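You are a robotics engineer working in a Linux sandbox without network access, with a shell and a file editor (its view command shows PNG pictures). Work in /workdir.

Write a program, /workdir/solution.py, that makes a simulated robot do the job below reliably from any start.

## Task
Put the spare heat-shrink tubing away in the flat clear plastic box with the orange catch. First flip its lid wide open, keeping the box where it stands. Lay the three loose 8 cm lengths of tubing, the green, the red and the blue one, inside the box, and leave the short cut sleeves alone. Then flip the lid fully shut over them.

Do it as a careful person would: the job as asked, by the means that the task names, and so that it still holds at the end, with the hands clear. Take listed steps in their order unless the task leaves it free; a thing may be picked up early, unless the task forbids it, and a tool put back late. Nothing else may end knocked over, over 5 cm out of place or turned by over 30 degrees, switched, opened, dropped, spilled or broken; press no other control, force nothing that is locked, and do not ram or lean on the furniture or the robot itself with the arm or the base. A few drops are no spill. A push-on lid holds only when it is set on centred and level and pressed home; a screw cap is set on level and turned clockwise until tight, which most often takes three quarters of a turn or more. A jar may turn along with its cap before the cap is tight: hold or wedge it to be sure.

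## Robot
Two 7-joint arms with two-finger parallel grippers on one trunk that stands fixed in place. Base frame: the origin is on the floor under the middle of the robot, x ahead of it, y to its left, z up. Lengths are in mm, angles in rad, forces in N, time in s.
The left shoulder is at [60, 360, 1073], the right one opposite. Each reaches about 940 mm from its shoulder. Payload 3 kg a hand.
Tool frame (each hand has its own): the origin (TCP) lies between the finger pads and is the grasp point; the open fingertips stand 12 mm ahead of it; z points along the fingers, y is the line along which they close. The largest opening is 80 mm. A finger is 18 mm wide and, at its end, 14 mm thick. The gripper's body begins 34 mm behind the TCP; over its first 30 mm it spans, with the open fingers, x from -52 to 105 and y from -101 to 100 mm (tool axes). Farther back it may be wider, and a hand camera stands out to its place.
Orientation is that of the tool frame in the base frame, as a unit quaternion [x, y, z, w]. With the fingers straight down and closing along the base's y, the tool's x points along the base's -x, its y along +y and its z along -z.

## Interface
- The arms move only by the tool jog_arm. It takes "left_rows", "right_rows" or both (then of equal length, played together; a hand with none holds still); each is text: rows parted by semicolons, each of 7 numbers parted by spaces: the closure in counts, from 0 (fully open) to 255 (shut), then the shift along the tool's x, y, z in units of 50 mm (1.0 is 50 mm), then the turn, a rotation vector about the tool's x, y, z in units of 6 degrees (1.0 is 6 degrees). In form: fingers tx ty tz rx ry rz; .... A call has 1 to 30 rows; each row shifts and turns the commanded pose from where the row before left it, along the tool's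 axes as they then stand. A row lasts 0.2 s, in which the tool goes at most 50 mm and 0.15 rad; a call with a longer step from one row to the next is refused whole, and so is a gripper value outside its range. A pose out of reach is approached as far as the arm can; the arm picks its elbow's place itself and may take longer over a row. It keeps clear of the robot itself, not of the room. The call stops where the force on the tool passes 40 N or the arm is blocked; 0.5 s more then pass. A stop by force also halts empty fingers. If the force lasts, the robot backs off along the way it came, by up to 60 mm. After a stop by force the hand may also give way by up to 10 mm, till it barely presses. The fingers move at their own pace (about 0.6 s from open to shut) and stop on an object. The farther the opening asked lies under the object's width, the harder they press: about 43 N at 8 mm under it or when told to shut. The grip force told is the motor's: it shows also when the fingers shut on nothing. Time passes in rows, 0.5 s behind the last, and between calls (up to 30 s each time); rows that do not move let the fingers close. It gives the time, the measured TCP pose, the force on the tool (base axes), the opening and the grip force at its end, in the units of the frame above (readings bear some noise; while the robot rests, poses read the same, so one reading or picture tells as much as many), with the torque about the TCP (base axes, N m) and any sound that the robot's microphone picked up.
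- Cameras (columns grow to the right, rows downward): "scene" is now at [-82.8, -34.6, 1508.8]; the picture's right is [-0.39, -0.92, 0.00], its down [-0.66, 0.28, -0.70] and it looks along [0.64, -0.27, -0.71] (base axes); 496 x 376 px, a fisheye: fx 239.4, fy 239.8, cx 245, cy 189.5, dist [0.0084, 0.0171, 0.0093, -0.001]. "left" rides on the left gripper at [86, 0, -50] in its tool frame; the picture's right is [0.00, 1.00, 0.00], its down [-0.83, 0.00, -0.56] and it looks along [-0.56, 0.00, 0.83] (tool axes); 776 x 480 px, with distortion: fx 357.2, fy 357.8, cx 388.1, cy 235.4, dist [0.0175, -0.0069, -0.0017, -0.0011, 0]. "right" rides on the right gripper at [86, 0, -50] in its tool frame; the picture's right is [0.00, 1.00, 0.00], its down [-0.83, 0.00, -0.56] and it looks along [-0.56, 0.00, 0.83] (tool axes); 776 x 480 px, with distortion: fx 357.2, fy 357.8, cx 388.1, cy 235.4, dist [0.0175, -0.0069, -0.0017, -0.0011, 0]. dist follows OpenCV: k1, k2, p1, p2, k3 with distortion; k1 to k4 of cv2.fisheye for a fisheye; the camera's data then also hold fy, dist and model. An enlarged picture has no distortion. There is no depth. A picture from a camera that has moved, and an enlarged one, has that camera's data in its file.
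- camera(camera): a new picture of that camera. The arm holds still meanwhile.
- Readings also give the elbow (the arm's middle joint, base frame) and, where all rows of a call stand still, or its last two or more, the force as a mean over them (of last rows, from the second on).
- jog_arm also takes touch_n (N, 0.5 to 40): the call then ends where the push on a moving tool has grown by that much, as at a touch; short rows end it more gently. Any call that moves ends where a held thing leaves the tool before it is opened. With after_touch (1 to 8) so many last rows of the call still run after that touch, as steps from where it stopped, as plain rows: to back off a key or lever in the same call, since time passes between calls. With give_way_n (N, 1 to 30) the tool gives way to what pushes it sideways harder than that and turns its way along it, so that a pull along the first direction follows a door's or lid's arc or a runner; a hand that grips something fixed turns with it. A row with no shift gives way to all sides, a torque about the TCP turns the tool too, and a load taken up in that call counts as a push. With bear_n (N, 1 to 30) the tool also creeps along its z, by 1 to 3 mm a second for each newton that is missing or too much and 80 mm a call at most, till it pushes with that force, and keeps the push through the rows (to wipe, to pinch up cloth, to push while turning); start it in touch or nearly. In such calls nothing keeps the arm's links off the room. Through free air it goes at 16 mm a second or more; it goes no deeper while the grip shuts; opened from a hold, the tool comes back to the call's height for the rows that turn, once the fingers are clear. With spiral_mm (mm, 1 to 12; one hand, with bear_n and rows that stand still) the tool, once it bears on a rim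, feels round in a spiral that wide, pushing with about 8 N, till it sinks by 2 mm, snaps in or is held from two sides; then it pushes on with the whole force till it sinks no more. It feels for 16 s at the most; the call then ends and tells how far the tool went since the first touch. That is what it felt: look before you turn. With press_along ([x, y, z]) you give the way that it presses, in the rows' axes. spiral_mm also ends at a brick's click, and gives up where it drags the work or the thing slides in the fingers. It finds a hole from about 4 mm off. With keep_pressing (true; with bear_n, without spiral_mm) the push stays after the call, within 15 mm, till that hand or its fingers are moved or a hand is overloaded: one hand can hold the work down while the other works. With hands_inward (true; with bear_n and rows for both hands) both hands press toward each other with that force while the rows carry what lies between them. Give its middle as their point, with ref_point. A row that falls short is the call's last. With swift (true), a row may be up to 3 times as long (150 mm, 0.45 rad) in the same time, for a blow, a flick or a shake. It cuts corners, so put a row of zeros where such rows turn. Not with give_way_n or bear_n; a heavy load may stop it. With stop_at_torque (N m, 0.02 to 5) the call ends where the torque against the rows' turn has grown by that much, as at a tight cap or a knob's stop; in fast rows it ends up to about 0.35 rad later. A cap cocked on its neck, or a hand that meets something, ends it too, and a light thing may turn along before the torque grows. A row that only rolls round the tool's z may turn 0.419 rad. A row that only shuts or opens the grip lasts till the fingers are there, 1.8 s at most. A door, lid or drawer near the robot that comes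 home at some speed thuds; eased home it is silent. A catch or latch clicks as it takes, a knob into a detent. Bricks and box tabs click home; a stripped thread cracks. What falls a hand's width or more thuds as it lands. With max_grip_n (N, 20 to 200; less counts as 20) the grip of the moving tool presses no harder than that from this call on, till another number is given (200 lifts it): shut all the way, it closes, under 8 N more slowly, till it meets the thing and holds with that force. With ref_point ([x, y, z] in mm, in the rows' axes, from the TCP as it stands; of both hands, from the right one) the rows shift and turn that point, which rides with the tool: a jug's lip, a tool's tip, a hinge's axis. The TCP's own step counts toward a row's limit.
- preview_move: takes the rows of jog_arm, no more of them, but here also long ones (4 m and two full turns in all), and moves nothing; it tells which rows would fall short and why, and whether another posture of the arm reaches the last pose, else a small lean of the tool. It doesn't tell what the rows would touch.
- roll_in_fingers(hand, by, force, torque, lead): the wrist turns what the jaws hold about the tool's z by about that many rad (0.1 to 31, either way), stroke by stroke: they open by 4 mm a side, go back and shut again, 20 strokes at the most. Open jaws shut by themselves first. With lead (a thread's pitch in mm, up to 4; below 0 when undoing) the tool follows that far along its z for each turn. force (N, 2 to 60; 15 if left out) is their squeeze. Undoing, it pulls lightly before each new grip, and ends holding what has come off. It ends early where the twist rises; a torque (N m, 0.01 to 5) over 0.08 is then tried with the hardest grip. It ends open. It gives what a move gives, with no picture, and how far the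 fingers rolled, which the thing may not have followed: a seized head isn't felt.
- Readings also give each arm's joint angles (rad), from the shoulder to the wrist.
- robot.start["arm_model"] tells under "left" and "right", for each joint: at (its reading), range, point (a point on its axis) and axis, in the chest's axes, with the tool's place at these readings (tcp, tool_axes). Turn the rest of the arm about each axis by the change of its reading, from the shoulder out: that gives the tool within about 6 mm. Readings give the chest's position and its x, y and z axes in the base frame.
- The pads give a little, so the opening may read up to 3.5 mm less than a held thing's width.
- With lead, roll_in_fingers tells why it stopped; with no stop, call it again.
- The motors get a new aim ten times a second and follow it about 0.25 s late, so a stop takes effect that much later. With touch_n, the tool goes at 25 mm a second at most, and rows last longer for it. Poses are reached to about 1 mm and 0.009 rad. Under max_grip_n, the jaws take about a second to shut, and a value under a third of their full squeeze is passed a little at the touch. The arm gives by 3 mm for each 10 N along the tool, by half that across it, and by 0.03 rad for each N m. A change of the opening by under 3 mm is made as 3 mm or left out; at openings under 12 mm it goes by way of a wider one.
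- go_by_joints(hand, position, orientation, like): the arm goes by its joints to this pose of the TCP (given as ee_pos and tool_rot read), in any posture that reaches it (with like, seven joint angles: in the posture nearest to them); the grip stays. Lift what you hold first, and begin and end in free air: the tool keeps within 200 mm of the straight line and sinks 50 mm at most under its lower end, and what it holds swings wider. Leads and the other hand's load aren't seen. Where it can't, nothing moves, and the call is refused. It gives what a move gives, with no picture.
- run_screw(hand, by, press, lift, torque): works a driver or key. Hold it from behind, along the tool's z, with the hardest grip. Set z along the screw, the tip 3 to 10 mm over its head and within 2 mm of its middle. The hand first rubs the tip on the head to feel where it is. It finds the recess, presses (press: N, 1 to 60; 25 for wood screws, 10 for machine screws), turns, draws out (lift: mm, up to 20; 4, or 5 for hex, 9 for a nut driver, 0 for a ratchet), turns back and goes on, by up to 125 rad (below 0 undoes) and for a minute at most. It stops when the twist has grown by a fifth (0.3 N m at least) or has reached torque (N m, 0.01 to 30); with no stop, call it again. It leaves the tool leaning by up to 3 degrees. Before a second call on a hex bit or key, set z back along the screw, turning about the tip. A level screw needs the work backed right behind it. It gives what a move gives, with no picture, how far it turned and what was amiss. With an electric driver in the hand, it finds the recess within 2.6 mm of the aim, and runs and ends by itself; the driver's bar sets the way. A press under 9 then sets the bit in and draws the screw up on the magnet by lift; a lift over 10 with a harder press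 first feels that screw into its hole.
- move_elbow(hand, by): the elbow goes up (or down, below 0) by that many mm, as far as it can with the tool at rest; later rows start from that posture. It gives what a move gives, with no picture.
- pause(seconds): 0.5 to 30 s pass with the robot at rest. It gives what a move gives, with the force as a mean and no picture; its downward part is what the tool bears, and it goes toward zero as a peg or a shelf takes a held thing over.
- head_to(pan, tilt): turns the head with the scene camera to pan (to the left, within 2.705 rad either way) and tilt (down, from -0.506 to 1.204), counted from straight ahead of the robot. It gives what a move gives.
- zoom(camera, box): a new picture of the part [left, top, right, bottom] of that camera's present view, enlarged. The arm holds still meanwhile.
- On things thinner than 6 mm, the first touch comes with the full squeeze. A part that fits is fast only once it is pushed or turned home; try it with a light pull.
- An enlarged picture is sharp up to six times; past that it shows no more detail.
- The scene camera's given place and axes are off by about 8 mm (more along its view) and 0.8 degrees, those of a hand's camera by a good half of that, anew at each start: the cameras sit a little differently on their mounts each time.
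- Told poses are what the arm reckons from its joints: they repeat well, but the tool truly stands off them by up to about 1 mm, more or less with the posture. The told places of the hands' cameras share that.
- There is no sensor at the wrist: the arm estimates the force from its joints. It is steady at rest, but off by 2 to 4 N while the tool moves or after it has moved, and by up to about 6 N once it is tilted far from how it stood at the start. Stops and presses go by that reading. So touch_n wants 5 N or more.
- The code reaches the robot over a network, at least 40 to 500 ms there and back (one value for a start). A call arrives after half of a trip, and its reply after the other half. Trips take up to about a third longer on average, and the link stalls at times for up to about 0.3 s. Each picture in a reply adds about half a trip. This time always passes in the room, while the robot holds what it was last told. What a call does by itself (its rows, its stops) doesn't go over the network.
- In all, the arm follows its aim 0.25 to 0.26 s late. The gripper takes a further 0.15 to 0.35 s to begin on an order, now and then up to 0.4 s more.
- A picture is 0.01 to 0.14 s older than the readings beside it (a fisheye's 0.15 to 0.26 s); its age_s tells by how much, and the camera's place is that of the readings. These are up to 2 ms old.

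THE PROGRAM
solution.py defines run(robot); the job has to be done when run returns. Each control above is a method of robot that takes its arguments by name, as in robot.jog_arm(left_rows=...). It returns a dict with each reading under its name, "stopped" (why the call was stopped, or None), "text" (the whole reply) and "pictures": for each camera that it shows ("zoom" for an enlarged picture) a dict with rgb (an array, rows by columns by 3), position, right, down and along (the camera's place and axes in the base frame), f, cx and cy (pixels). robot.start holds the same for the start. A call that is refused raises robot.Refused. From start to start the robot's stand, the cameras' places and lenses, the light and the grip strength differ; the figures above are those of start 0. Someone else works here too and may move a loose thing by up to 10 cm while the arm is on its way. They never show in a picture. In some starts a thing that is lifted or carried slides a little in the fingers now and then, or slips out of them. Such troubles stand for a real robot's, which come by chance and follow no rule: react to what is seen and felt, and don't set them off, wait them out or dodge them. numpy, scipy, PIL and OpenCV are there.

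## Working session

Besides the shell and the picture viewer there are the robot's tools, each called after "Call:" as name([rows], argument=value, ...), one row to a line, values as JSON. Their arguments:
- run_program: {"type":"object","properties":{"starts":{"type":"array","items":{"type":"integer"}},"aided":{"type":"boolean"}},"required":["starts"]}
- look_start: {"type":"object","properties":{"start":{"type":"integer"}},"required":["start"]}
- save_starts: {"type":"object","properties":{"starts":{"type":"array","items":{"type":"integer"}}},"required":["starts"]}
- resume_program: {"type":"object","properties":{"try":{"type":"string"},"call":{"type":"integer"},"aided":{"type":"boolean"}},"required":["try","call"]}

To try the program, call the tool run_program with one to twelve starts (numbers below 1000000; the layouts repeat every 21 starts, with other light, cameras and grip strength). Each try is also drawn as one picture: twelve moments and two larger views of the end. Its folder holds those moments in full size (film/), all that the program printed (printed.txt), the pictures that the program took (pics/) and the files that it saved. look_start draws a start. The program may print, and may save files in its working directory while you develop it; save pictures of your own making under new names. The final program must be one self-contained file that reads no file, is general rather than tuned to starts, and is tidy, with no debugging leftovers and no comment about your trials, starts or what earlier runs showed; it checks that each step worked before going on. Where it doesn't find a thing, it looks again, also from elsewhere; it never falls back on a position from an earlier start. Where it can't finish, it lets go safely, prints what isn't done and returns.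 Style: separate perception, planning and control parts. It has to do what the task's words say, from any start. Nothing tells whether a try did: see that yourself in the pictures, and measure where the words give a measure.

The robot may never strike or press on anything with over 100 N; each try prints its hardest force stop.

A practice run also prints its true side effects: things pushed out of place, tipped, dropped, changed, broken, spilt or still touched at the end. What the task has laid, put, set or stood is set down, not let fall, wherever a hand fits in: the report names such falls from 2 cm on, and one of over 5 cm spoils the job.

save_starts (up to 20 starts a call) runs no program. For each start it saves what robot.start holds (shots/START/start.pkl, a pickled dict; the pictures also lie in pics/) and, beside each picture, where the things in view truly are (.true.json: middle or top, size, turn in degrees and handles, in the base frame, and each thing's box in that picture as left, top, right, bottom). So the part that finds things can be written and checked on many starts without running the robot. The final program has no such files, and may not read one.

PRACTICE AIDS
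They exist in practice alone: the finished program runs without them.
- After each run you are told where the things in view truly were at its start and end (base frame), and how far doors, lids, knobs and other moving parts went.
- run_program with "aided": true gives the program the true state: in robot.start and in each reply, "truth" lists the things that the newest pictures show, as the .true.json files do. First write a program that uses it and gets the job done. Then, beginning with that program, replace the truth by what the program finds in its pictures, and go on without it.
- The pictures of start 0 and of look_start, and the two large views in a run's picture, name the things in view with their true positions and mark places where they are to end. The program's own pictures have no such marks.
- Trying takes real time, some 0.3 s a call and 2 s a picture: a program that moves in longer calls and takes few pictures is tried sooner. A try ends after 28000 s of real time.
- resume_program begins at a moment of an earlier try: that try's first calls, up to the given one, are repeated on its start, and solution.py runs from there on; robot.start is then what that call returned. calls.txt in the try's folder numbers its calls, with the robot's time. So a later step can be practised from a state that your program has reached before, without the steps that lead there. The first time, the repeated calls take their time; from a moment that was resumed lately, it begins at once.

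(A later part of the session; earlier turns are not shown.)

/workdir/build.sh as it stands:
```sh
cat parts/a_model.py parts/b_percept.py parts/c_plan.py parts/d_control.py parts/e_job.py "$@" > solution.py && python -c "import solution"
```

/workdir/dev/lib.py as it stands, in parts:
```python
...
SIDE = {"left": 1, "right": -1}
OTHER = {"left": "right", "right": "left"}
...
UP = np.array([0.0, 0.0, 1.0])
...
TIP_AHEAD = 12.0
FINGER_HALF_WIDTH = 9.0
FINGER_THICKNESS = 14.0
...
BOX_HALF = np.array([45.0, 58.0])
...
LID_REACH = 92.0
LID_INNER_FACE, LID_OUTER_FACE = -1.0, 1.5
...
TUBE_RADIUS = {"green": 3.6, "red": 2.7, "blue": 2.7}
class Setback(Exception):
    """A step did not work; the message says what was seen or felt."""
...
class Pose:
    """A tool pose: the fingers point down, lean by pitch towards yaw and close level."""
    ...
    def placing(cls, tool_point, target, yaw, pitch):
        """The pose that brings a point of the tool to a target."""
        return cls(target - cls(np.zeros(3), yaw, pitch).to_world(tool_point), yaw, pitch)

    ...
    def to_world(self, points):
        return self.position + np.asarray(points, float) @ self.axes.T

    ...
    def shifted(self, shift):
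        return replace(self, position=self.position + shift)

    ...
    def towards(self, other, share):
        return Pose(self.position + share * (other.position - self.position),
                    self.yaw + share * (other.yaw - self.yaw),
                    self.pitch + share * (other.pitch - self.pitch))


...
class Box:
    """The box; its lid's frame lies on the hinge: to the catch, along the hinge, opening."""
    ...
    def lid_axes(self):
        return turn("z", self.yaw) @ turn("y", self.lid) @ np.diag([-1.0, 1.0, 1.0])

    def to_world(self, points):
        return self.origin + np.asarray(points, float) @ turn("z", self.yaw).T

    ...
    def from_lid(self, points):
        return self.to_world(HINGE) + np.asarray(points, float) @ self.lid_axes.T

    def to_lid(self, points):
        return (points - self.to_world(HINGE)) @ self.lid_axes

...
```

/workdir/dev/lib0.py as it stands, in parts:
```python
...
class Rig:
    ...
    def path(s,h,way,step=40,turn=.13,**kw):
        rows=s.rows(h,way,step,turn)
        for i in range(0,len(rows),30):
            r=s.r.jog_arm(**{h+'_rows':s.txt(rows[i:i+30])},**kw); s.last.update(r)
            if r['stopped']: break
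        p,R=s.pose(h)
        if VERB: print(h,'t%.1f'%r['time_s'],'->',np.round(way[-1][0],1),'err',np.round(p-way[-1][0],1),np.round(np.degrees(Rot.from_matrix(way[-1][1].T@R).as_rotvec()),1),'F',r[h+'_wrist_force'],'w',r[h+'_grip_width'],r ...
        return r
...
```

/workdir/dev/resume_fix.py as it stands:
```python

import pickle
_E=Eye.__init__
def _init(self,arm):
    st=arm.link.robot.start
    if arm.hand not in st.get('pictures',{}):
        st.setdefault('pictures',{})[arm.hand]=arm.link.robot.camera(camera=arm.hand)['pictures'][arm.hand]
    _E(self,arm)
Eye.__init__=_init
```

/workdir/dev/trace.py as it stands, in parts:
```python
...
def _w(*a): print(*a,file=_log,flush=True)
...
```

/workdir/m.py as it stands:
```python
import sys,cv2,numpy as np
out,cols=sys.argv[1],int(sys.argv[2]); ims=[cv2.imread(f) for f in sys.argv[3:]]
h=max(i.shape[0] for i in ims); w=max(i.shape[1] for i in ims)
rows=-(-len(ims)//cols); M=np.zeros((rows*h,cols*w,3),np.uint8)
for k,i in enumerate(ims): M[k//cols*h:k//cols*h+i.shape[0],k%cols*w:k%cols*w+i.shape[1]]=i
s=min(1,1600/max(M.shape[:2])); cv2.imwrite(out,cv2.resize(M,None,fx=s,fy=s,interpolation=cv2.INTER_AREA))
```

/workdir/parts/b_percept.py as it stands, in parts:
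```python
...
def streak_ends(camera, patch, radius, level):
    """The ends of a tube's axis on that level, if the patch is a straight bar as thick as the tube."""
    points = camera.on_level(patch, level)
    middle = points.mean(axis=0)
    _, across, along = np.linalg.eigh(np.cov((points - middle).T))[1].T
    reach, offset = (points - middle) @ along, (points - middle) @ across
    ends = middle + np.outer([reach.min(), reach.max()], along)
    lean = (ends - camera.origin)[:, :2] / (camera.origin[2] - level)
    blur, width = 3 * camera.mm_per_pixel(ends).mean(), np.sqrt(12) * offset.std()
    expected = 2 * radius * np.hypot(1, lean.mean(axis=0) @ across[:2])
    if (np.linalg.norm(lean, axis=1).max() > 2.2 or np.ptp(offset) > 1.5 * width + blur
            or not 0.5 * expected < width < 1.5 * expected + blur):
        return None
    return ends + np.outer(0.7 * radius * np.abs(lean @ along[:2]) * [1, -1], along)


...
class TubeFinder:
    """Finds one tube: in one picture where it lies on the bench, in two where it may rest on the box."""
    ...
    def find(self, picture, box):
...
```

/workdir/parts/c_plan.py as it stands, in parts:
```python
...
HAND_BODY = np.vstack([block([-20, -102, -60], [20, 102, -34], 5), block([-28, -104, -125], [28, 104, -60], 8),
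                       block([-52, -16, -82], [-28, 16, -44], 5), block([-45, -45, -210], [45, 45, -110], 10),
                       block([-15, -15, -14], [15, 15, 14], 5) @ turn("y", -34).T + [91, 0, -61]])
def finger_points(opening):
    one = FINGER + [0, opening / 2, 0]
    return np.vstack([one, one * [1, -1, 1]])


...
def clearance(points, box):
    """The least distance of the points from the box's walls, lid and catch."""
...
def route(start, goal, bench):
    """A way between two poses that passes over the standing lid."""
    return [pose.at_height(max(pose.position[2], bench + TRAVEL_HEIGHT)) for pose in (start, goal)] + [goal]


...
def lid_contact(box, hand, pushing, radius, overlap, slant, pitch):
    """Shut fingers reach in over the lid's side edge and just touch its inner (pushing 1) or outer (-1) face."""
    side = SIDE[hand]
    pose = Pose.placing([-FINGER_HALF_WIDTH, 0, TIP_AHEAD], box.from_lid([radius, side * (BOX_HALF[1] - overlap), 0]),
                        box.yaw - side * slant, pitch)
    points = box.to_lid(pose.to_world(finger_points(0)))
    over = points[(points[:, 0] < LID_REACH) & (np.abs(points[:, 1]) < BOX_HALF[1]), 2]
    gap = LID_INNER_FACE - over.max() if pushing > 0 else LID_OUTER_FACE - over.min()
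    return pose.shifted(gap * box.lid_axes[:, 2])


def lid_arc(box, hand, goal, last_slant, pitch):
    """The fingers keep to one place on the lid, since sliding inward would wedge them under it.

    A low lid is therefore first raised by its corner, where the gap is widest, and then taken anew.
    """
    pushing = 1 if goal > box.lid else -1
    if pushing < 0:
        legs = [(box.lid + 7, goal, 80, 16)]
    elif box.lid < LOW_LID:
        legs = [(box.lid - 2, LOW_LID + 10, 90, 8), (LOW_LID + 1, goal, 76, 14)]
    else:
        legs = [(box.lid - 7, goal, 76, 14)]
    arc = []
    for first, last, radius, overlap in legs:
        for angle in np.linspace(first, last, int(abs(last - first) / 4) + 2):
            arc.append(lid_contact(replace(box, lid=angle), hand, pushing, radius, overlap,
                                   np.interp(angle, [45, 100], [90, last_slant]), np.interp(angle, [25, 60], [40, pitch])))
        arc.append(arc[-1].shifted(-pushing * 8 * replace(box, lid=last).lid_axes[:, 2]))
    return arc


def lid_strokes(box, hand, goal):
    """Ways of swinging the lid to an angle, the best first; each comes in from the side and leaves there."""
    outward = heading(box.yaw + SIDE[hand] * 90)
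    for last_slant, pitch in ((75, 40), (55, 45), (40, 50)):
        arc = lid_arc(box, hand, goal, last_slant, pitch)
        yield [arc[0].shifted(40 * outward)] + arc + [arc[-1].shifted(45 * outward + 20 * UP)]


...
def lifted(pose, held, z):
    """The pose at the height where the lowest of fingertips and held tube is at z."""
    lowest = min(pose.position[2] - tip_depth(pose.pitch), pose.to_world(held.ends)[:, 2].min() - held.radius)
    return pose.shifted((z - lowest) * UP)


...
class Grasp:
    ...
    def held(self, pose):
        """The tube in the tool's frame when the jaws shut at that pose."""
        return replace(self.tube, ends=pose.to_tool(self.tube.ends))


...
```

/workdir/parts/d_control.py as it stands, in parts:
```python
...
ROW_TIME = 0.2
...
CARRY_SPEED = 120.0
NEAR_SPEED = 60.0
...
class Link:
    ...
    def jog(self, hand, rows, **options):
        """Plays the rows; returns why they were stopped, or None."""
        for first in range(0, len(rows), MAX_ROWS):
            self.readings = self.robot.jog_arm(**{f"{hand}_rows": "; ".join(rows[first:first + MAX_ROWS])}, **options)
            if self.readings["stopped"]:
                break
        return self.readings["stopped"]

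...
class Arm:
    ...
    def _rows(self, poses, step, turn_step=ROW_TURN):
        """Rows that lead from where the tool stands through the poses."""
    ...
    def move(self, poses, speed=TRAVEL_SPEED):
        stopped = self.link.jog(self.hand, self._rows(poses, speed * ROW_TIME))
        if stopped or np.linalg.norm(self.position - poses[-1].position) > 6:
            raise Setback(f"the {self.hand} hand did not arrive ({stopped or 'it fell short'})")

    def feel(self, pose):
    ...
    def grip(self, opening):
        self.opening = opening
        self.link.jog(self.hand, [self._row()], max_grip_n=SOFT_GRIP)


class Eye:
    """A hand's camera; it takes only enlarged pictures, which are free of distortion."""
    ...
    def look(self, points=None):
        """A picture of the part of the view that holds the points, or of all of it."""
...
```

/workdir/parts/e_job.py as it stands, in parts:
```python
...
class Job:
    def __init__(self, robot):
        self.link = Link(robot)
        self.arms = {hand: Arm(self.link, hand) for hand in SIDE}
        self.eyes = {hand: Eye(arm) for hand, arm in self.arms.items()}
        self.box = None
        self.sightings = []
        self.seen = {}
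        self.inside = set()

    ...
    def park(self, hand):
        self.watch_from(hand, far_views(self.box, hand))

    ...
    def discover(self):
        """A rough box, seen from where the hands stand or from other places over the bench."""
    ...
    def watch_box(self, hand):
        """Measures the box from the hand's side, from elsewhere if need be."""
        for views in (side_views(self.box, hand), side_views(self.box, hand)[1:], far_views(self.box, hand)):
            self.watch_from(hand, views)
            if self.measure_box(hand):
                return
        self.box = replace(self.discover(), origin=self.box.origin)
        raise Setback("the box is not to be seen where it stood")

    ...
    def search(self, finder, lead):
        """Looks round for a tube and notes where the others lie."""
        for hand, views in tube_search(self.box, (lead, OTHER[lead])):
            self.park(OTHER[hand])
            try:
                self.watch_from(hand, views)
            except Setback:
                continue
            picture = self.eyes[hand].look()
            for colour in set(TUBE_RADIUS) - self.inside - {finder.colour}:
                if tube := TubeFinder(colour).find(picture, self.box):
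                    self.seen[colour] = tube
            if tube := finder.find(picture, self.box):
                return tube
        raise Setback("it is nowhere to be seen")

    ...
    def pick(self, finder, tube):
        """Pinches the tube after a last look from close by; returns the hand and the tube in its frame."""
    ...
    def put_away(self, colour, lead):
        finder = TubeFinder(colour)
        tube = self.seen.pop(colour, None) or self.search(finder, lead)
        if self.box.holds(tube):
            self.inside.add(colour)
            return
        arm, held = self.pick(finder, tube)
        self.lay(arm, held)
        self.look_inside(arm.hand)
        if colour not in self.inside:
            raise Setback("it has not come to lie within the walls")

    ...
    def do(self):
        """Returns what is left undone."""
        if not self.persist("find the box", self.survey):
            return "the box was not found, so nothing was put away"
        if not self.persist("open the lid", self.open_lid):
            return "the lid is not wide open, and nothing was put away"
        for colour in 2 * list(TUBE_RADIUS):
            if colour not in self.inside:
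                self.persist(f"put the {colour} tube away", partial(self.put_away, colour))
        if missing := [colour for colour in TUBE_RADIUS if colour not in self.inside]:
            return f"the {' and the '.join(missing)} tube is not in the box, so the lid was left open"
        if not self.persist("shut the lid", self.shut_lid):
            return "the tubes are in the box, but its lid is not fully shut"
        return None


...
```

Call:
resume_program(try="015_start100", call=126, aided=true)

```text
start 100: the program ran to its end; ended at 180 s after 33 calls; force stops 0; side effects: none; picture: runs/016_start100/film.png
truly, at the start (base frame, mm): tubing box lid middle [701.0, 0.0, 841.0], turned to 18.6 degrees (shut 0.0, open 110.0); wide heat-shrink tubing middle [720.0, -220.0, 803.0], turned -90.0 degrees; tubing box top [700.0, 0.0, 802.0], turned -90.0 degrees; medium heat-shrink tubing middle [720.0, 220.0, 803.0], turned -90.0 degrees; medium heat-shrink tubing middle [800.0, -160.0, 803.0], turned 0.0 degrees; tweezers leaf middle [873.0, -266.0, 807.0], turned to 5.0 degrees (shut 5.0, open 0.0); wide heat-shrink tubing middle [666.0, 2.0, 806.0], turned 1.0 degrees; fine heat-shrink sleeve middle [860.0, -352.0, 803.0], turned -15.0 degrees; curved tweezers middle [873.0, -266.0, 803.0], turned -90.0 degrees; tubing box middle [700.0, 0.0, 812.0], turned -90.0 degrees; thin heat-shrink sleeve middle [866.0, -382.0, 803.0], turned -125.0 degrees; narrow heat-shrink tubing middle [717.0, -4.0, 804.0], turned 1.0 degrees; narrow heat-shrink tubing middle [729.0, 1.0, 804.0], turned 0.0 degrees; thin heat-shrink sleeve middle [888.0, -352.0, 803.0], turned -70.0 degrees; wide heat-shrink sleeve middle [884.0, -422.0, 805.0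], turned -80.0 degrees; wide heat-shrink sleeve middle [868.0, -460.0, 805.0], turned -25.0 degrees
truly, at the end (base frame, mm): tubing box lid middle [712.0, -1.0, 846.0], turned to 25.0 degrees (shut 0.0, open 110.0); wide heat-shrink tubing middle [708.0, -18.0, 811.0], turned -57.0 degrees; tubing box top [708.0, -1.0, 802.0], turned -89.0 degrees; medium heat-shrink tubing middle [707.0, 14.0, 811.0], turned -58.0 degrees; medium heat-shrink tubing middle [707.0, 1.0, 811.0], turned -57.0 degrees; wide heat-shrink tubing middle [674.0, 0.0, 806.0], turned 2.0 degrees; tubing box middle [708.0, -1.0, 812.0], turned -89.0 degrees; narrow heat-shrink tubing middle [725.0, -5.0, 804.0], turned 2.0 degrees; narrow heat-shrink tubing middle [737.0, 0.0, 804.0], turned 1.0 degrees; tweezers leaf middle [873.0, -266.0, 807.0], turned to 5.0 degrees (shut 5.0, open 0.0); curved tweezers middle [873.0, -266.0, 803.0], turned -90.0 degrees; flux brush middle [909.0, 45.0, 807.0], turned -28.0 degrees; video chip middle [959.0, -178.0, 811.0], turned -90.0 degrees; upright blue capacitor middle [1013.0, -189.0, 824.0], turned to -0.0 degrees (shut 0.0, open 68.0); phase trimmer wheel middle [986.0, -250.0, 810.0], turned to -0.0 degrees (shut -130.0, open 130.0); bus buffer chip middle [979.0, -281.0, 811.0], turned -90.0 degrees
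truly, parts that move: tubing box lid turns from 0 (shut) to 110 (open) degrees: 18.6 at the start, 18.2 to 104.1 on the way, 25 at the end; tweezers leaf turns from 5 (shut) to 0 (open) degrees: 5 at the start, 5 to 5 on the way, 5 at the end; upright blue capacitor turns from 0 (shut) to 68 (open) degrees: -0 at the start, -0 to -0 on the way, -0 at the end; phase trimmer wheel turns from -130 (shut) to 130 (open) degrees: -0 at the start, -0 to -0 on the way, -0 at the end
start ([705.0, 0.0, 812.0], -89.0) 104.1 [ 627.7  261.5 1022.5] [ 0.5 -1.1  0.6] [-0.6 -0.9 -1. ]
held ([706.0, -1.0, 812.0], -89.0) 104.1 [659.6  84.2 834. ] [ 1.1 -0.7  6.4] [ 0.6 -0.9 -0.4]
s0 ([707.0, -1.0, 812.0], -89.0) 104.1 [659.3  84.7 833.2] [ 1.7 -1.3  5.9] [-0.5 -0.2  0. ]
s1 ([707.0, -1.0, 812.0], -89.0) 97.1 [659.3  84.8 833.1] [ 2.3 -1.5  5. ] [-0.3 -1.3 -1.4]
s4 ([707.0, -1.0, 812.0], -89.0) 88.6 [659.3  84.8 833. ] [ 2.  -1.7  5.6] [ 1.3 -0.4  1.5]
s7 ([707.0, -1.0, 812.0], -89.0) 78.1 [659.3  84.8 833. ] [ 2.3 -1.4  5.7] [ 0.2 -1.5  0.1]
s10 ([707.0, -1.0, 812.0], -89.0) 66.2 [659.3  84.8 833. ] [ 1.7 -1.1  5.8] [ 0.4 -0.8  0.7]
s13 ([708.0, -1.0, 812.0], -89.0) 54.6 [659.3  84.9 832.9] [ 1.7 -1.3  5.2] [ 0.8 -0.7  0.8]
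s16 ([708.0, -1.0, 812.0], -89.0) 43.7 [659.4  84.9 832.9] [ 1.9 -1.   5.6] [2.  0.3 0.2]
s19 ([708.0, -1.0, 812.0], -89.0) 31.9 [659.4  84.8 832.9] [ 2.  -0.9  5.4] [ 0.3 -0.7  1.5]
s22 ([708.0, -1.0, 812.0], -89.0) 25.2 [659.4  84.9 832.9] [ 2.  -0.9  5.7] [ 0.1 -1.1 -1.2]
s25 ([708.0, -1.0, 812.0], -89.0) 25.1 [659.8  84.5 832.8] [ 1.2 -0.2  6.2] [-1.1  0.1  0.3]
rel ([708.0, -1.0, 812.0], -89.0) 25.0 [643.7  87.3 863.2] [ 3.2 -1.3  0.6] [-0.3 -0.8 -0.4]
```

```bash
cd /workdir; cat > dev/drift2.py <<'E'

np.set_printoptions(precision=1,suppress=True,linewidth=200)
def truth(job,tag):
    r=job.link.robot.zoom(camera='scene',box=[100,100,300,280])
    T=r.get('truth'); T=T['things'] if isinstance(T,dict) else T
    b=[t for t in T if t['name']=='tubing box' and 'centre' in t]; l=[t for t in T if t['name']=='tubing box lid']
    R=job.link.readings
    print(tag,b and (b[0]['centre'],b[0]['yaw']),l and l[0]['now'],np.array(R['left_ee_pos']),np.array(R['left_wrist_force']),np.array(R['right_ee_pos']),np.array(R['right_wrist_force']))
def run(robot):
    job=Job(robot)
    truth(job,'start')
    print(robot.start['text'][:900])
E
sh build.sh dev/resume_fix.py dev/drift2.py
```

```text
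(no output)
```

Call:
resume_program(try="015_start100", call=137, aided=true)

```text
start 100: the program ran to its end; ended at 173 s after 3 calls; force stops 0; side effects: tubing box is still touched; picture: runs/017_start100/film.png
truly, at the start (base frame, mm): tubing box lid middle [701.0, 0.0, 841.0], turned to 18.6 degrees (shut 0.0, open 110.0); wide heat-shrink tubing middle [720.0, -220.0, 803.0], turned -90.0 degrees; tubing box top [700.0, 0.0, 802.0], turned -90.0 degrees; medium heat-shrink tubing middle [720.0, 220.0, 803.0], turned -90.0 degrees; medium heat-shrink tubing middle [800.0, -160.0, 803.0], turned 0.0 degrees; tweezers leaf middle [873.0, -266.0, 807.0], turned to 5.0 degrees (shut 5.0, open 0.0); wide heat-shrink tubing middle [666.0, 2.0, 806.0], turned 1.0 degrees; fine heat-shrink sleeve middle [860.0, -352.0, 803.0], turned -15.0 degrees; curved tweezers middle [873.0, -266.0, 803.0], turned -90.0 degrees; tubing box middle [700.0, 0.0, 812.0], turned -90.0 degrees; thin heat-shrink sleeve middle [866.0, -382.0, 803.0], turned -125.0 degrees; narrow heat-shrink tubing middle [717.0, -4.0, 804.0], turned 1.0 degrees; narrow heat-shrink tubing middle [729.0, 1.0, 804.0], turned 0.0 degrees; thin heat-shrink sleeve middle [888.0, -352.0, 803.0], turned -70.0 degrees; wide heat-shrink sleeve middle [884.0, -422.0, 805.0], turned -80.0 degrees; wide heat-shrink sleeve middle [868.0, -460.0, 805.0], turned -25.0 degrees
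truly, at the end (base frame, mm): tubing box lid middle [716.0, 3.0, 846.0], turned to 25.2 degrees (shut 0.0, open 110.0); wide heat-shrink tubing middle [712.0, -15.0, 811.0], turned -53.0 degrees; tubing box top [712.0, 2.0, 802.0], turned -85.0 degrees; medium heat-shrink tubing middle [710.0, 17.0, 811.0], turned -54.0 degrees; medium heat-shrink tubing middle [711.0, 4.0, 811.0], turned -54.0 degrees; wide heat-shrink tubing middle [678.0, 1.0, 806.0], turned 5.0 degrees; tubing box middle [712.0, 2.0, 812.0], turned -85.0 degrees; narrow heat-shrink tubing middle [729.0, 0.0, 804.0], turned 6.0 degrees; narrow heat-shrink tubing middle [741.0, 6.0, 804.0], turned 5.0 degrees; flux brush middle [909.0, 45.0, 807.0], turned -28.0 degrees; tweezers leaf middle [873.0, -266.0, 807.0], turned to 5.0 degrees (shut 5.0, open 0.0); curved tweezers middle [873.0, -266.0, 803.0], turned -90.0 degrees; video chip middle [959.0, -178.0, 811.0], turned -90.0 degrees; solvent dish middle [1000.0, 85.0, 815.0], turned -90.0 degrees; thin heat-shrink sleeve middle [888.0, -352.0, 803.0], turned -70.0 degrees; phase trimmer wheel middle [986.0, -250.0, 810.0], turned to -0.0 degrees (shut -130.0, open 130.0)
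truly, parts that move: tubing box lid turns from 0 (shut) to 110 (open) degrees: 18.6 at the start, 18.6 to 104.1 on the way, 25.2 at the end; tweezers leaf turns from 5 (shut) to 0 (open) degrees: 5 at the start, 5 to 5 on the way, 5 at the end; phase trimmer wheel turns from -130 (shut) to 130 (open) degrees: -0 at the start, -0 to -0 on the way, -0 at the end; upright blue capacitor turns from 0 (shut) to 68 (open) degrees: -0 at the start, -0 to -0 on the way, -0 at the end
start ([712.0, 2.0, 812.0], -85.0) 25.2 [660.   84.8 832.4] [ 2.4 -2.8  6.4] [692.6 -83.9 898.4] [ 0.1 -0.2 -1.4]
time_s: 172.5
left_ee_pos: [660.0, 84.8, 832.4]
left_tool_rot: [0.073, 0.971, -0.021, 0.228]
left_wrist_force: [2.4, -2.8, 6.4]
left_still pressing with: 6
left_ft_torque: [0.12, 0.18, 0.0]
left_grip_width: 79.6
left_gripper_force: 0.3
left_joint angles: [0.337, 0.604, 0.021, 2.004, -0.874, 0.122, 1.051]
left_elbow: [292.9, 277.0, 1286.0]
right_ee_pos: [692.6, -83.9, 898.4]
right_tool_rot: [0.67, -0.658, -0.245, -0.24]
right_wrist_force: [0.1, -0.2, -1.4]
right_ft_torque: [-0.03, 0.07, -0.04]
right_grip_width: 0.0
right_gripper_force: 0.0
right_joint angles: [0.127, 0.606, 0.197, 1.756, 0.848, 0.787, -1.925]
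right_elbow: [302.0, -312.9, 1287.0]
right joints allow a turn about the tool's z of: [4.014, -2.793]
chest position: [-0.0, 0.1, 1073.0]
chest axes: [[1.0, 0.0, 0.0001], [0.0, 1.0, 0.0], [-0.0001, 0.0, 1.0]]
head pan, tilt: [0.443, 1.056]
```

```bash
cd /workdir; cat > dev/drift3.py <<'E'

np.set_printoptions(precision=1,suppress=True,linewidth=200)
def truth(job,tag):
    r=job.link.robot.zoom(camera='scene',box=[100,100,300,280])
    T=r.get('truth'); T=T['things'] if isinstance(T,dict) else T
    b=[t for t in T if t['name']=='tubing box' and 'centre' in t]; l=[t for t in T if t['name']=='tubing box lid']
    R=job.link.readings
    print(tag,b and (b[0]['centre'],b[0]['yaw']),l and l[0]['now'],np.array(R['right_ee_pos']),np.array(R['right_wrist_force']))
def run(robot):
    job=Job(robot)
    job.box=Box(np.array([705.5,-0.4,799.9]),1.0,104.2)
    arm=job.arms['right']; arm.opening=0
    stroke=next(lid_strokes(job.box,'right',25))
    truth(job,'start'); print(stroke[0],arm.pose)
    for s in (0.5,0.7,0.8,0.9,1):
        p=stroke[0].towards(stroke[1],s)
        arm.move([p],NEAR_SPEED); truth(job,f'in{s} {clearance(p.to_world(finger_points(0)),job.box):.1f} {clearance(p.to_world(HAND_BODY),job.box):.1f}')
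    robot.camera(camera='right'); robot.camera(camera='left')
    for s in (0.25,0.5,0.75,1):
        p=stroke[1].towards(stroke[3],s)
        arm.move([p],NEAR_SPEED); truth(job,f'arc{s} {clearance(p.to_world(finger_points(0)),job.box):.1f} {clearance(p.to_world(HAND_BODY),job.box):.1f}')
    robot.camera(camera='right')
E
sh build.sh dev/resume_fix.py dev/drift3.py
```

```text
(no output)
```

Call:
resume_program(try="015_start100", call=136, aided=true)

```text
start 100: the program ran to its end; ended at 174 s after 24 calls; force stops 0; side effects: tubing box is still touched; picture: runs/018_start100/film.png
truly, at the start (base frame, mm): tubing box lid middle [701.0, 0.0, 841.0], turned to 18.6 degrees (shut 0.0, open 110.0); wide heat-shrink tubing middle [720.0, -220.0, 803.0], turned -90.0 degrees; tubing box top [700.0, 0.0, 802.0], turned -90.0 degrees; medium heat-shrink tubing middle [720.0, 220.0, 803.0], turned -90.0 degrees; medium heat-shrink tubing middle [800.0, -160.0, 803.0], turned 0.0 degrees; tweezers leaf middle [873.0, -266.0, 807.0], turned to 5.0 degrees (shut 5.0, open 0.0); wide heat-shrink tubing middle [666.0, 2.0, 806.0], turned 1.0 degrees; fine heat-shrink sleeve middle [860.0, -352.0, 803.0], turned -15.0 degrees; curved tweezers middle [873.0, -266.0, 803.0], turned -90.0 degrees; tubing box middle [700.0, 0.0, 812.0], turned -90.0 degrees; thin heat-shrink sleeve middle [866.0, -382.0, 803.0], turned -125.0 degrees; narrow heat-shrink tubing middle [717.0, -4.0, 804.0], turned 1.0 degrees; narrow heat-shrink tubing middle [729.0, 1.0, 804.0], turned 0.0 degrees; thin heat-shrink sleeve middle [888.0, -352.0, 803.0], turned -70.0 degrees; wide heat-shrink sleeve middle [884.0, -422.0, 805.0], turned -80.0 degrees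; wide heat-shrink sleeve middle [868.0, -460.0, 805.0], turned -25.0 degrees
truly, at the end (base frame, mm): tubing box lid middle [763.0, 0.0, 872.0], turned to 99.5 degrees (shut 0.0, open 110.0); wide heat-shrink tubing middle [707.0, -18.0, 811.0], turned -57.0 degrees; tubing box top [708.0, -1.0, 802.0], turned -89.0 degrees; medium heat-shrink tubing middle [707.0, 14.0, 811.0], turned -58.0 degrees; medium heat-shrink tubing middle [707.0, 1.0, 811.0], turned -57.0 degrees; wide heat-shrink tubing middle [674.0, 0.0, 806.0], turned 2.0 degrees; tubing box middle [708.0, -1.0, 812.0], turned -89.0 degrees; narrow heat-shrink tubing middle [725.0, -4.0, 804.0], turned 2.0 degrees; narrow heat-shrink tubing middle [737.0, 1.0, 804.0], turned 1.0 degrees; flux brush middle [909.0, 45.0, 807.0], turned -28.0 degrees; video chip middle [959.0, -178.0, 811.0], turned -90.0 degrees; tweezers leaf middle [873.0, -266.0, 807.0], turned to 5.0 degrees (shut 5.0, open 0.0); curved tweezers middle [873.0, -266.0, 803.0], turned -90.0 degrees; solvent dish middle [1000.0, 85.0, 815.0], turned -90.0 degrees; phase trimmer wheel middle [986.0, -250.0, 810.0], turned to -0.0 degrees (shut -130.0, open 130.0); console circuit board middle [993.0, -271.0, 819.0], turned -90.0 degrees
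truly, parts that move: tubing box lid turns from 0 (shut) to 110 (open) degrees: 18.6 at the start, 18.6 to 104.2 on the way, 99.5 at the end; tweezers leaf turns from 5 (shut) to 0 (open) degrees: 5 at the start, 5 to 5 on the way, 5 at the end; phase trimmer wheel turns from -130 (shut) to 130 (open) degrees: -0 at the start, -0 to -0 on the way, -0 at the end; upright blue capacitor turns from 0 (shut) to 68 (open) degrees: -0 at the start, -0 to -0 on the way, -0 at the end
start ([707.0, -1.0, 812.0], -89.0) 104.1 [810.8 -94.7 890.4] [ 0.  -0.8 -0.1]
Pose(position=array([811. , -94.7, 890.6]), yaw=np.float64(76.0), pitch=np.float64(40.0)) Pose(position=array([810.8, -94.7, 890.4]), yaw=76.04275564021765, pitch=40.00720858334234)
in0.5 21.1 21.3 ([707.0, -1.0, 812.0], -89.0) 104.1 [811.5 -74.2 891.2] [-0.7 -2.6  0.1]
in0.7 14.3 16.3 ([707.0, -1.0, 812.0], -89.0) 104.2 [810.6 -67.2 889.9] [ 0.2 -2.6 -0.8]
in0.8 11.2 14.0 ([707.0, -1.0, 812.0], -89.0) 104.2 [810.2 -62.6 890.5] [ 0.  -2.4 -1. ]
in0.9 8.5 11.5 ([707.0, -1.0, 812.0], -89.0) 104.2 [810.1 -58.7 890.9] [ 0.  -0.1 -1.1]
in1 6.6 9.1 ([707.0, -1.0, 812.0], -89.0) 104.2 [810.7 -55.  889.9] [ 0.2 -0.7  0. ]
arc0.25 4.3 11.4 ([707.0, -1.0, 812.0], -89.0) 104.2 [807.  -54.1 893.7] [ 0.  -1.7 -1.6]
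arc0.5 2.4 13.4 ([708.0, -1.0, 812.0], -89.0) 102.3 [802.5 -55.7 894.8] [ 0.1 -1.2 -1.4]
arc0.75 0.5 15.8 ([708.0, -1.0, 812.0], -89.0) 100.6 [799.8 -54.  897.1] [ 1.4  0.2 -0.5]
arc1 -0.3 18.2 ([708.0, -1.0, 812.0], -89.0) 99.5 [795.8 -55.7 899.5] [ 0.4 -0.4 -2. ]
```

```bash
cd /workdir; cat > dev/drift3.py <<'E'

np.set_printoptions(precision=1,suppress=True,linewidth=200)
def truth(job,tag):
    r=job.link.robot.zoom(camera='scene',box=[100,100,300,280])
    T=r.get('truth'); T=T['things'] if isinstance(T,dict) else T
    b=[t for t in T if t['name']=='tubing box' and 'centre' in t]; l=[t for t in T if t['name']=='tubing box lid']
    R=job.link.readings
    print(tag,b and (b[0]['centre'],b[0]['yaw']),l and l[0]['now'],np.array(R['right_ee_pos']),np.array(R['right_wrist_force']),R['right_joint angles'])
Eye.__init__=lambda s,a:None
def run(robot):
    job=Job(robot)
    job.box=Box(np.array([705.5,-0.4,799.9]),1.0,104.2)
    arm=job.arms['right']; arm.opening=0
    stroke=next(lid_strokes(job.box,'right',25))
    rows=arm._rows(stroke[1:],NEAR_SPEED*ROW_TIME); print(len(rows),robot.start['right_joint angles'])
    for a,b in ((0,9),(9,16),(16,23),(23,30)):
        job.link.jog('right',rows[a:b]); truth(job,b)
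E
sh build.sh dev/drift3.py
```

```text
(no output)
```

Call:
resume_program(try="015_start100", call=136, aided=true)

```text
start 100: the program ran to its end; ended at 174 s after 8 calls; force stops 0; side effects: tubing box is still touched; picture: runs/019_start100/film.png
truly, at the start (base frame, mm): tubing box lid middle [701.0, 0.0, 841.0], turned to 18.6 degrees (shut 0.0, open 110.0); wide heat-shrink tubing middle [720.0, -220.0, 803.0], turned -90.0 degrees; tubing box top [700.0, 0.0, 802.0], turned -90.0 degrees; medium heat-shrink tubing middle [720.0, 220.0, 803.0], turned -90.0 degrees; medium heat-shrink tubing middle [800.0, -160.0, 803.0], turned 0.0 degrees; tweezers leaf middle [873.0, -266.0, 807.0], turned to 5.0 degrees (shut 5.0, open 0.0); wide heat-shrink tubing middle [666.0, 2.0, 806.0], turned 1.0 degrees; fine heat-shrink sleeve middle [860.0, -352.0, 803.0], turned -15.0 degrees; curved tweezers middle [873.0, -266.0, 803.0], turned -90.0 degrees; tubing box middle [700.0, 0.0, 812.0], turned -90.0 degrees; thin heat-shrink sleeve middle [866.0, -382.0, 803.0], turned -125.0 degrees; narrow heat-shrink tubing middle [717.0, -4.0, 804.0], turned 1.0 degrees; narrow heat-shrink tubing middle [729.0, 1.0, 804.0], turned 0.0 degrees; thin heat-shrink sleeve middle [888.0, -352.0, 803.0], turned -70.0 degrees; wide heat-shrink sleeve middle [884.0, -422.0, 805.0], turned -80.0 degrees; wide heat-shrink sleeve middle [868.0, -460.0, 805.0], turned -25.0 degrees
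truly, at the end (base frame, mm): tubing box lid middle [716.0, 2.0, 845.0], turned to 24.7 degrees (shut 0.0, open 110.0); wide heat-shrink tubing middle [712.0, -15.0, 811.0], turned -53.0 degrees; tubing box top [712.0, 2.0, 802.0], turned -85.0 degrees; medium heat-shrink tubing middle [710.0, 17.0, 811.0], turned -54.0 degrees; medium heat-shrink tubing middle [711.0, 4.0, 811.0], turned -54.0 degrees; wide heat-shrink tubing middle [678.0, 1.0, 806.0], turned 5.0 degrees; tubing box middle [712.0, 2.0, 812.0], turned -85.0 degrees; narrow heat-shrink tubing middle [729.0, 0.0, 804.0], turned 6.0 degrees; narrow heat-shrink tubing middle [741.0, 5.0, 804.0], turned 5.0 degrees; flux brush middle [909.0, 45.0, 807.0], turned -28.0 degrees; tweezers leaf middle [873.0, -266.0, 807.0], turned to 5.0 degrees (shut 5.0, open 0.0); curved tweezers middle [873.0, -266.0, 803.0], turned -90.0 degrees; video chip middle [959.0, -178.0, 811.0], turned -90.0 degrees; solvent dish middle [1000.0, 85.0, 815.0], turned -90.0 degrees; thin heat-shrink sleeve middle [888.0, -352.0, 803.0], turned -70.0 degrees; phase trimmer wheel middle [986.0, -250.0, 810.0], turned to -0.0 degrees (shut -130.0, open 130.0)
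truly, parts that move: tubing box lid turns from 0 (shut) to 110 (open) degrees: 18.6 at the start, 18.6 to 104.1 on the way, 24.7 at the end; tweezers leaf turns from 5 (shut) to 0 (open) degrees: 5 at the start, 5 to 5 on the way, 5 at the end; phase trimmer wheel turns from -130 (shut) to 130 (open) degrees: -0 at the start, -0 to -0 on the way, -0 at the end
32 [0.166, 0.881, 0.126, 1.321, 0.794, 0.757, -1.641]
9 ([711.0, 3.0, 812.0], -85.0) 87.0 [775.4 -55.4 908. ] [-0.4  0.1 -0.8] [0.229, 0.78, 0.124, 1.452, 0.833, 0.719, -1.653]
16 ([712.0, 2.0, 812.0], -85.0) 57.6 [736.1 -56.6 909.2] [0.7 0.  0.5] [0.192, 0.698, 0.162, 1.58, 0.833, 0.77, -1.78]
23 ([712.0, 2.0, 812.0], -85.0) 33.1 [701.1 -57.6 891.5] [ 0.5 -0.8  0.2] [0.171, 0.66, 0.194, 1.686, 0.841, 0.771, -1.885]
30 ([712.0, 2.0, 812.0], -85.0) 24.7 [692.9 -83.8 898.3] [ 0.8 -0.1 -1.5] [0.129, 0.606, 0.195, 1.754, 0.848, 0.787, -1.923]
```

```bash
cd /workdir; cat parts/a_model.py parts/b_percept.py parts/c_plan.py > dev/lib.py; cat > dev/t7.py <<'E'
import sys; sys.path.insert(0,'dev')
from lib import *
np.set_printoptions(precision=1,suppress=True,linewidth=200)
def contact(box, hand, pushing, radius, overlap, slant, pitch, face):
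    side = SIDE[hand]
    pose = Pose.placing([-FINGER_HALF_WIDTH, side*pushing*face, TIP_AHEAD], box.from_lid([radius, side * (BOX_HALF[1] - overlap), 0]), box.yaw - side * slant, pitch)
    F=finger_points(0); points = box.to_lid(pose.to_world(F))
    m=(points[:, 0] < LID_REACH) & (np.abs(points[:, 1]) < BOX_HALF[1])
    over=points[m,2]; i=over.argmax() if pushing>0 else over.argmin()
    gap = LID_INNER_FACE - over.max() if pushing > 0 else LID_OUTER_FACE - over.min()
    pose=pose.shifted(gap * box.lid_axes[:, 2])
    return pose,gap,F[m][i],points[m][i][:2],clearance(pose.to_world(HAND_BODY),box)
b=Box(np.zeros(3),0,0)
for name,push,r,o,face in (('close now',-1,80,16,0),('close face',-1,82,16,14),('close face',-1,84,14,14),('open now',1,76,14,0)):
  print(name,r,o)
  for a in (112,105,90,75,60,45,25,5):
    p,g,f,l,c=contact(replace(b,lid=a),'right',push,r,o,np.interp(a,[45,100],[90,75]),np.interp(a,[25,60],[40,40]),face)
    print('  ',a,p.position,'gap %.1f'%g,'finger pt',f,'lid pt',l,'body %.1f'%c)
E
python dev/t7.py
```

```text
close now 80 16
   112 [104.9 -56.1  89.8] gap 34.2 finger pt [ -7.5  21.2 -19.2] lid pt [ 91.5 -57. ] body 13.0
   105 [ 92.9 -56.1  97.9] gap 30.0 finger pt [ -4.5  19.6 -16.2] lid pt [ 91.7 -57.8] body 16.6
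   90 [ 64.6 -56.3 108.4] gap 20.7 finger pt [-1.5 15.5 -8.8] lid pt [ 91.1 -57.4] body 23.8
   75 [ 43.3 -56.5 110.8] gap 19.8 finger pt [ 9. 14. 12.] lid pt [ 72.9 -53.7] body 28.7
   60 [ 23.5 -56.6 107.8] gap 20.2 finger pt [ 9. 14. 12.] lid pt [ 77.5 -54.8] body 34.0
   45 [  4.3 -56.6  98.8] gap 19.6 finger pt [ 9. 14. 12.] lid pt [ 81.7 -55.8] body 39.0
   25 [-17.9 -56.6  78.4] gap 17.9 finger pt [ 9. 14. 12.] lid pt [ 87.8 -55.8] body 43.2
   5 [-31.5 -56.6  49.5] gap 14.1 finger pt [ 9.  12.6 12. ] lid pt [ 91.5 -55.8] body 44.6
close face 82 16
   112 [ 98.4 -59.7 100. ] gap 11.8 finger pt [-4.5 15.5 -8.8] lid pt [ 91.9 -57.8] body 24.0
   105 [ 85.7 -59.7 105.5] gap 8.0 finger pt [-3.  14.  -5.8] lid pt [ 90.4 -57.5] body 25.9
   90 [ 62.5 -59.2 110.4] gap 5.0 finger pt [ 6.  14.   4.6] lid pt [ 78.  -57.9] body 27.6
   75 [ 43.7 -58.5 109.3] gap 6.4 finger pt [ 9. 14. 12.] lid pt [ 71.3 -55.6] body 28.8
   60 [ 26.  -57.6 103.5] gap 8.1 finger pt [ 9. 14. 12.] lid pt [ 72.5 -55.8] body 31.2
   45 [  9.9 -56.6  93.2] gap 9.7 finger pt [ 9. 14. 12.] lid pt [ 73.8 -55.8] body 34.8
   25 [ -8.3 -56.6  73.9] gap 12.0 finger pt [ 9. 14. 12.] lid pt [ 77.1 -55.8] body 39.8
   5 [-19.6 -56.6  48.5] gap 13.0 finger pt [ 9. 14. 12.] lid pt [ 81.  -55.8] body 43.9
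close face 84 14
   112 [ 96.  -61.7 103.1] gap 8.4 finger pt [-4.5 14.  -4.3] lid pt [ 91.6 -57.5] body 28.0
   105 [ 85.2 -61.7 107.7] gap 7.0 finger pt [-3.  14.  -2.8] lid pt [ 90.3 -57.7] body 28.9
   90 [ 62.1 -61.2 112.4] gap 4.5 finger pt [ 4.5 14.   6.1] lid pt [ 79.9 -57.8] body 30.4
   75 [ 43.2 -60.5 111.2] gap 6.4 finger pt [ 9. 14. 12.] lid pt [ 73.3 -57.6] body 31.6
   60 [ 25.  -59.6 105.2] gap 8.1 finger pt [ 9. 14. 12.] lid pt [ 74.5 -57.8] body 33.8
   45 [  8.4 -58.6  94.7] gap 9.7 finger pt [ 9. 14. 12.] lid pt [ 75.8 -57.8] body 37.2
   25 [-10.1 -58.6  74.8] gap 12.0 finger pt [ 9. 14. 12.] lid pt [ 79.1 -57.8] body 41.7
   5 [-21.5 -58.6  48.7] gap 13.0 finger pt [ 9. 14. 12.] lid pt [ 83.  -57.8] body 45.3
open now 76 14
   112 [ 58.4 -58.1 104.2] gap -14.3 finger pt [  4.5 -14.   12. ] lid pt [ 72.  -57.6] body 32.9
   105 [ 49.3 -58.1 105.5] gap -14.1 finger pt [ -9. -14.  12.] lid pt [ 79.5 -47.6] body 30.9
   90 [ 29.2 -58.3 104.4] gap -14.7 finger pt [ -9. -14.  12.] lid pt [ 76. -47.] body 26.9
   75 [  9.5 -58.5  97.6] gap -16.3 finger pt [ -9.  -14.   -5.8] lid pt [ 86.  -57.3] body 23.2
   60 [ -9.6 -58.6  84.1] gap -20.3 finger pt [ -9.  -14.7  -7.3] lid pt [ 81.9 -57.4] body 18.6
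   45 [-23.2 -58.6  65.7] gap -23.2 finger pt [ -9.  -15.5  -8.8] lid pt [ 76.3 -57.4] body 15.1
   25 [-31.2 -58.6  40.6] gap -22.0 finger pt [ -9.  -15.5  -8.8] lid pt [ 68.7 -57.4] body 15.7
   5 [-30.3 -58.6  16.9] gap -18.2 finger pt [ -9.  -15.5  -8.8] lid pt [ 61.9 -57.4] body 21.0
```

```bash
cd /workdir; ls runs/018_start100/pics | grep png | tail -22 | tr '\n' ' '; ls runs/018_start100/film
```

```text
162_left.png 163_right.png 164_zoom.png 166_zoom.png 169_zoom.png 171_zoom.png 173_zoom.png 175_zoom.png 176_right.png 177_left.png 179_zoom.png 181_zoom.png 183_zoom.png 185_zoom.png 186_right.png 00_151s.png
01_151s.png
02_159s.png
03_159s.png
04_159s.png
05_159s.png
06_168s.png
07_168s.png
08_168s.png
09_168s.png
10_174s.png
11_174s.png
```

```bash
cd /workdir; R=runs/018_start100; python m.py v/m.png 2 $R/pics/176_right.png $R/pics/177_left.png $R/pics/175_zoom.png $R/film/11_174s.png
```

```text
(no output)
```

View /workdir/v/m.png

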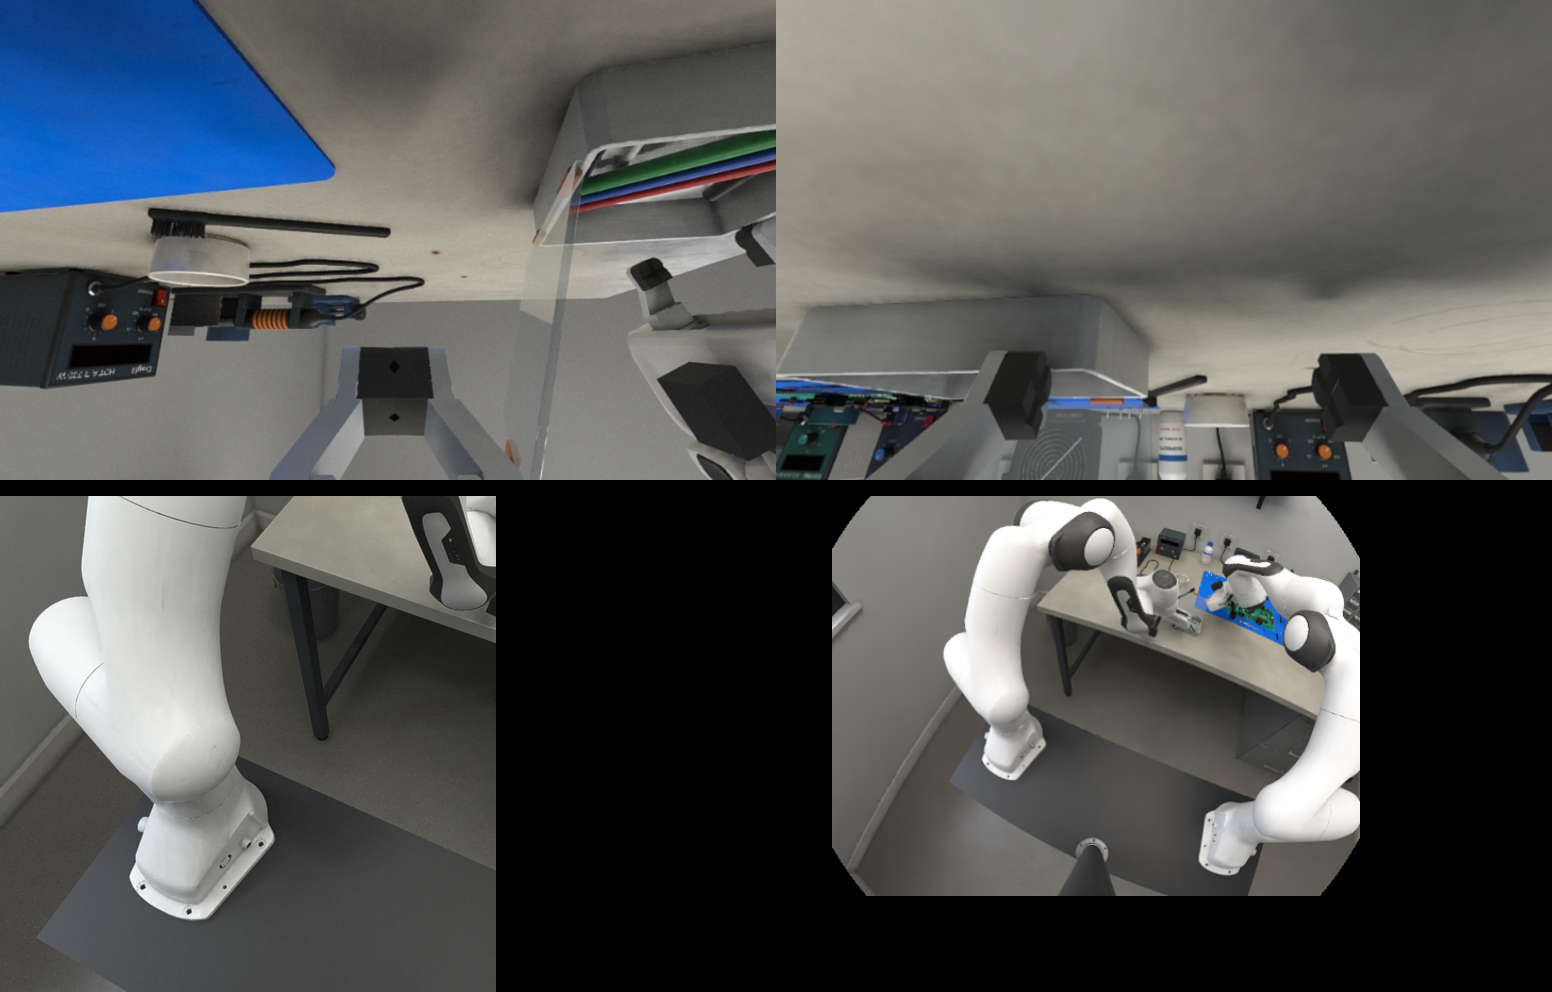

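```bash
cd /workdir; python - <<'E'
import re
def sub(f,a,b):
    s=open(f).read(); assert s.count(a)==1,(f,a,s.count(a)); open(f,'w').write(s.replace(a,b))
P,D,J,B='parts/c_plan.py','parts/d_control.py','parts/e_job.py','parts/b_percept.py'
sub(P,'''    """Shut fingers reach in over the lid's side edge and just touch its inner (pushing 1) or outer (-1) face."""
    side = SIDE[hand]
    pose = Pose.placing([-FINGER_HALF_WIDTH, 0, TIP_AHEAD], box.from_lid([radius, side * (BOX_HALF[1] - overlap), 0]),
                        box.yaw - side * slant, pitch)
''','''    """Shut fingers reach in over the lid's side edge and just touch its inner (pushing 1) or outer (-1) face.

    From outside they are placed by the leading finger's back, which keeps their flared roots off a leaning lid.
    """
    side = SIDE[hand]
    tip = [-FINGER_HALF_WIDTH, 0 if pushing > 0 else -side * FINGER_THICKNESS, TIP_AHEAD]
    pose = Pose.placing(tip, box.from_lid([radius, side * (BOX_HALF[1] - overlap), 0]), box.yaw - side * slant, pitch)
''')
sub(P,"legs = [(box.lid + 7, goal, 80, 16)]","legs = [(box.lid + 8, goal, 83, 17)]")
sub(P,'''each comes in from the side and leaves there."""''','''each comes in from the side, halts, and leaves there."""''')
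sub(P,"yield [arc[0].shifted(40 * outward)] + arc + [arc[-1].shifted(45 * outward + 20 * UP)]","yield [arc[0].shifted(40 * outward), arc[0], *arc, arc[-1].shifted(45 * outward + 20 * UP)]")
sub(D,'''        stopped = self.link.jog(self.hand, self._rows(poses, speed * ROW_TIME))
        if stopped or np.linalg.norm(self.position - poses[-1].position) > 6:
            raise Setback(f"the {self.hand} hand did not arrive ({stopped or 'it fell short'})")
''','''        """Goes through the poses; an arm that began under load springs back, which a second call makes up for."""
        for way in (poses, poses[-1:]):
            if stopped := self.link.jog(self.hand, self._rows(way, speed * ROW_TIME)):
                raise Setback(f"the {self.hand} hand was stopped ({stopped})")
            if np.linalg.norm(self.position - poses[-1].position) < 5:
                return
        raise Setback(f"the {self.hand} hand fell short")
''')
sub(J,"        self.seen = {}\n","")
sub(J,'''        """Looks round for a tube and notes where the others lie."""''','''        """Looks round for a tube, with one hand after the other."""''')
sub(J,'''            picture = self.eyes[hand].look()
            for colour in set(TUBE_RADIUS) - self.inside - {finder.colour}:
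                if tube := TubeFinder(colour).find(picture, self.box):
                    self.seen[colour] = tube
            if tube := finder.find(picture, self.box):
''','''            if tube := finder.find(self.eyes[hand].look(), self.box):
''')
sub(J,"tube = self.seen.pop(colour, None) or self.search(finder, lead)","tube = self.search(finder, lead)")
sub(J,'''        self.box = replace(self.discover(), origin=self.box.origin)
''','''        rough = self.discover()
        self.box = replace(rough, origin=np.r_[rough.origin[:2], self.box.bench])
''')
sub(J,'''return f"the {' and the '.join(missing)} tube is not in the box, so the lid was left open"''','''return f"tubing is still outside the box ({', '.join(missing)}), so the lid was left open"''')
sub(B,"np.linalg.norm(lean, axis=1).max() > 2.2","np.linalg.norm(lean, axis=1).max() > 1.8")
E
cat > dev/scatter.py <<'E'

# dev harness: after opening, move the tubes to awkward places, then go on as usual
PLAN={}
exec(open('/workdir/dev/scatter_plan.py').read())
_ol=Job.open_lid
def _open(self,hand):
    _ol(self,hand)
    key=int(round((self.box.origin[1])/50))
    for colour,(u,v,yaw,z) in PLAN.get(key,{}).items():
        f=TubeFinder(colour); arm,held=self.pick(f,self.search(f,'right'))
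        self.park(OTHER[arm.hand]) if 0 else None
        p=lifted(Pose.placing(held.centre,self.box.to_world([u,v,0]),yaw,arm.pose.pitch),held,self.box.bench+z)
        arm.move(route(arm.pose,p,self.box.bench),CARRY_SPEED); arm.grip(26); arm.move([p.shifted(150*UP)]); self.park(arm.hand)
    _w('--- scattered')
Job.open_lid=_open
E
cat > dev/scatter_plan.py <<'E'
PLAN={0:dict(blue=(185,-60,20,5),green=(-40,-95,60,3),red=(-130,60,-45,3)),
      1:dict(blue=(-30,-50,80,26),green=(60,-130,-35,3),red=(95,110,-60,3)),
      -1:dict(green=(-55,0,10,26),red=(0,78,0,3),blue=(100,-85,45,3))}
E
sh build.sh dev/trace.py dev/scatter.py; rm -f log.txt
```

```text
(no output)
```

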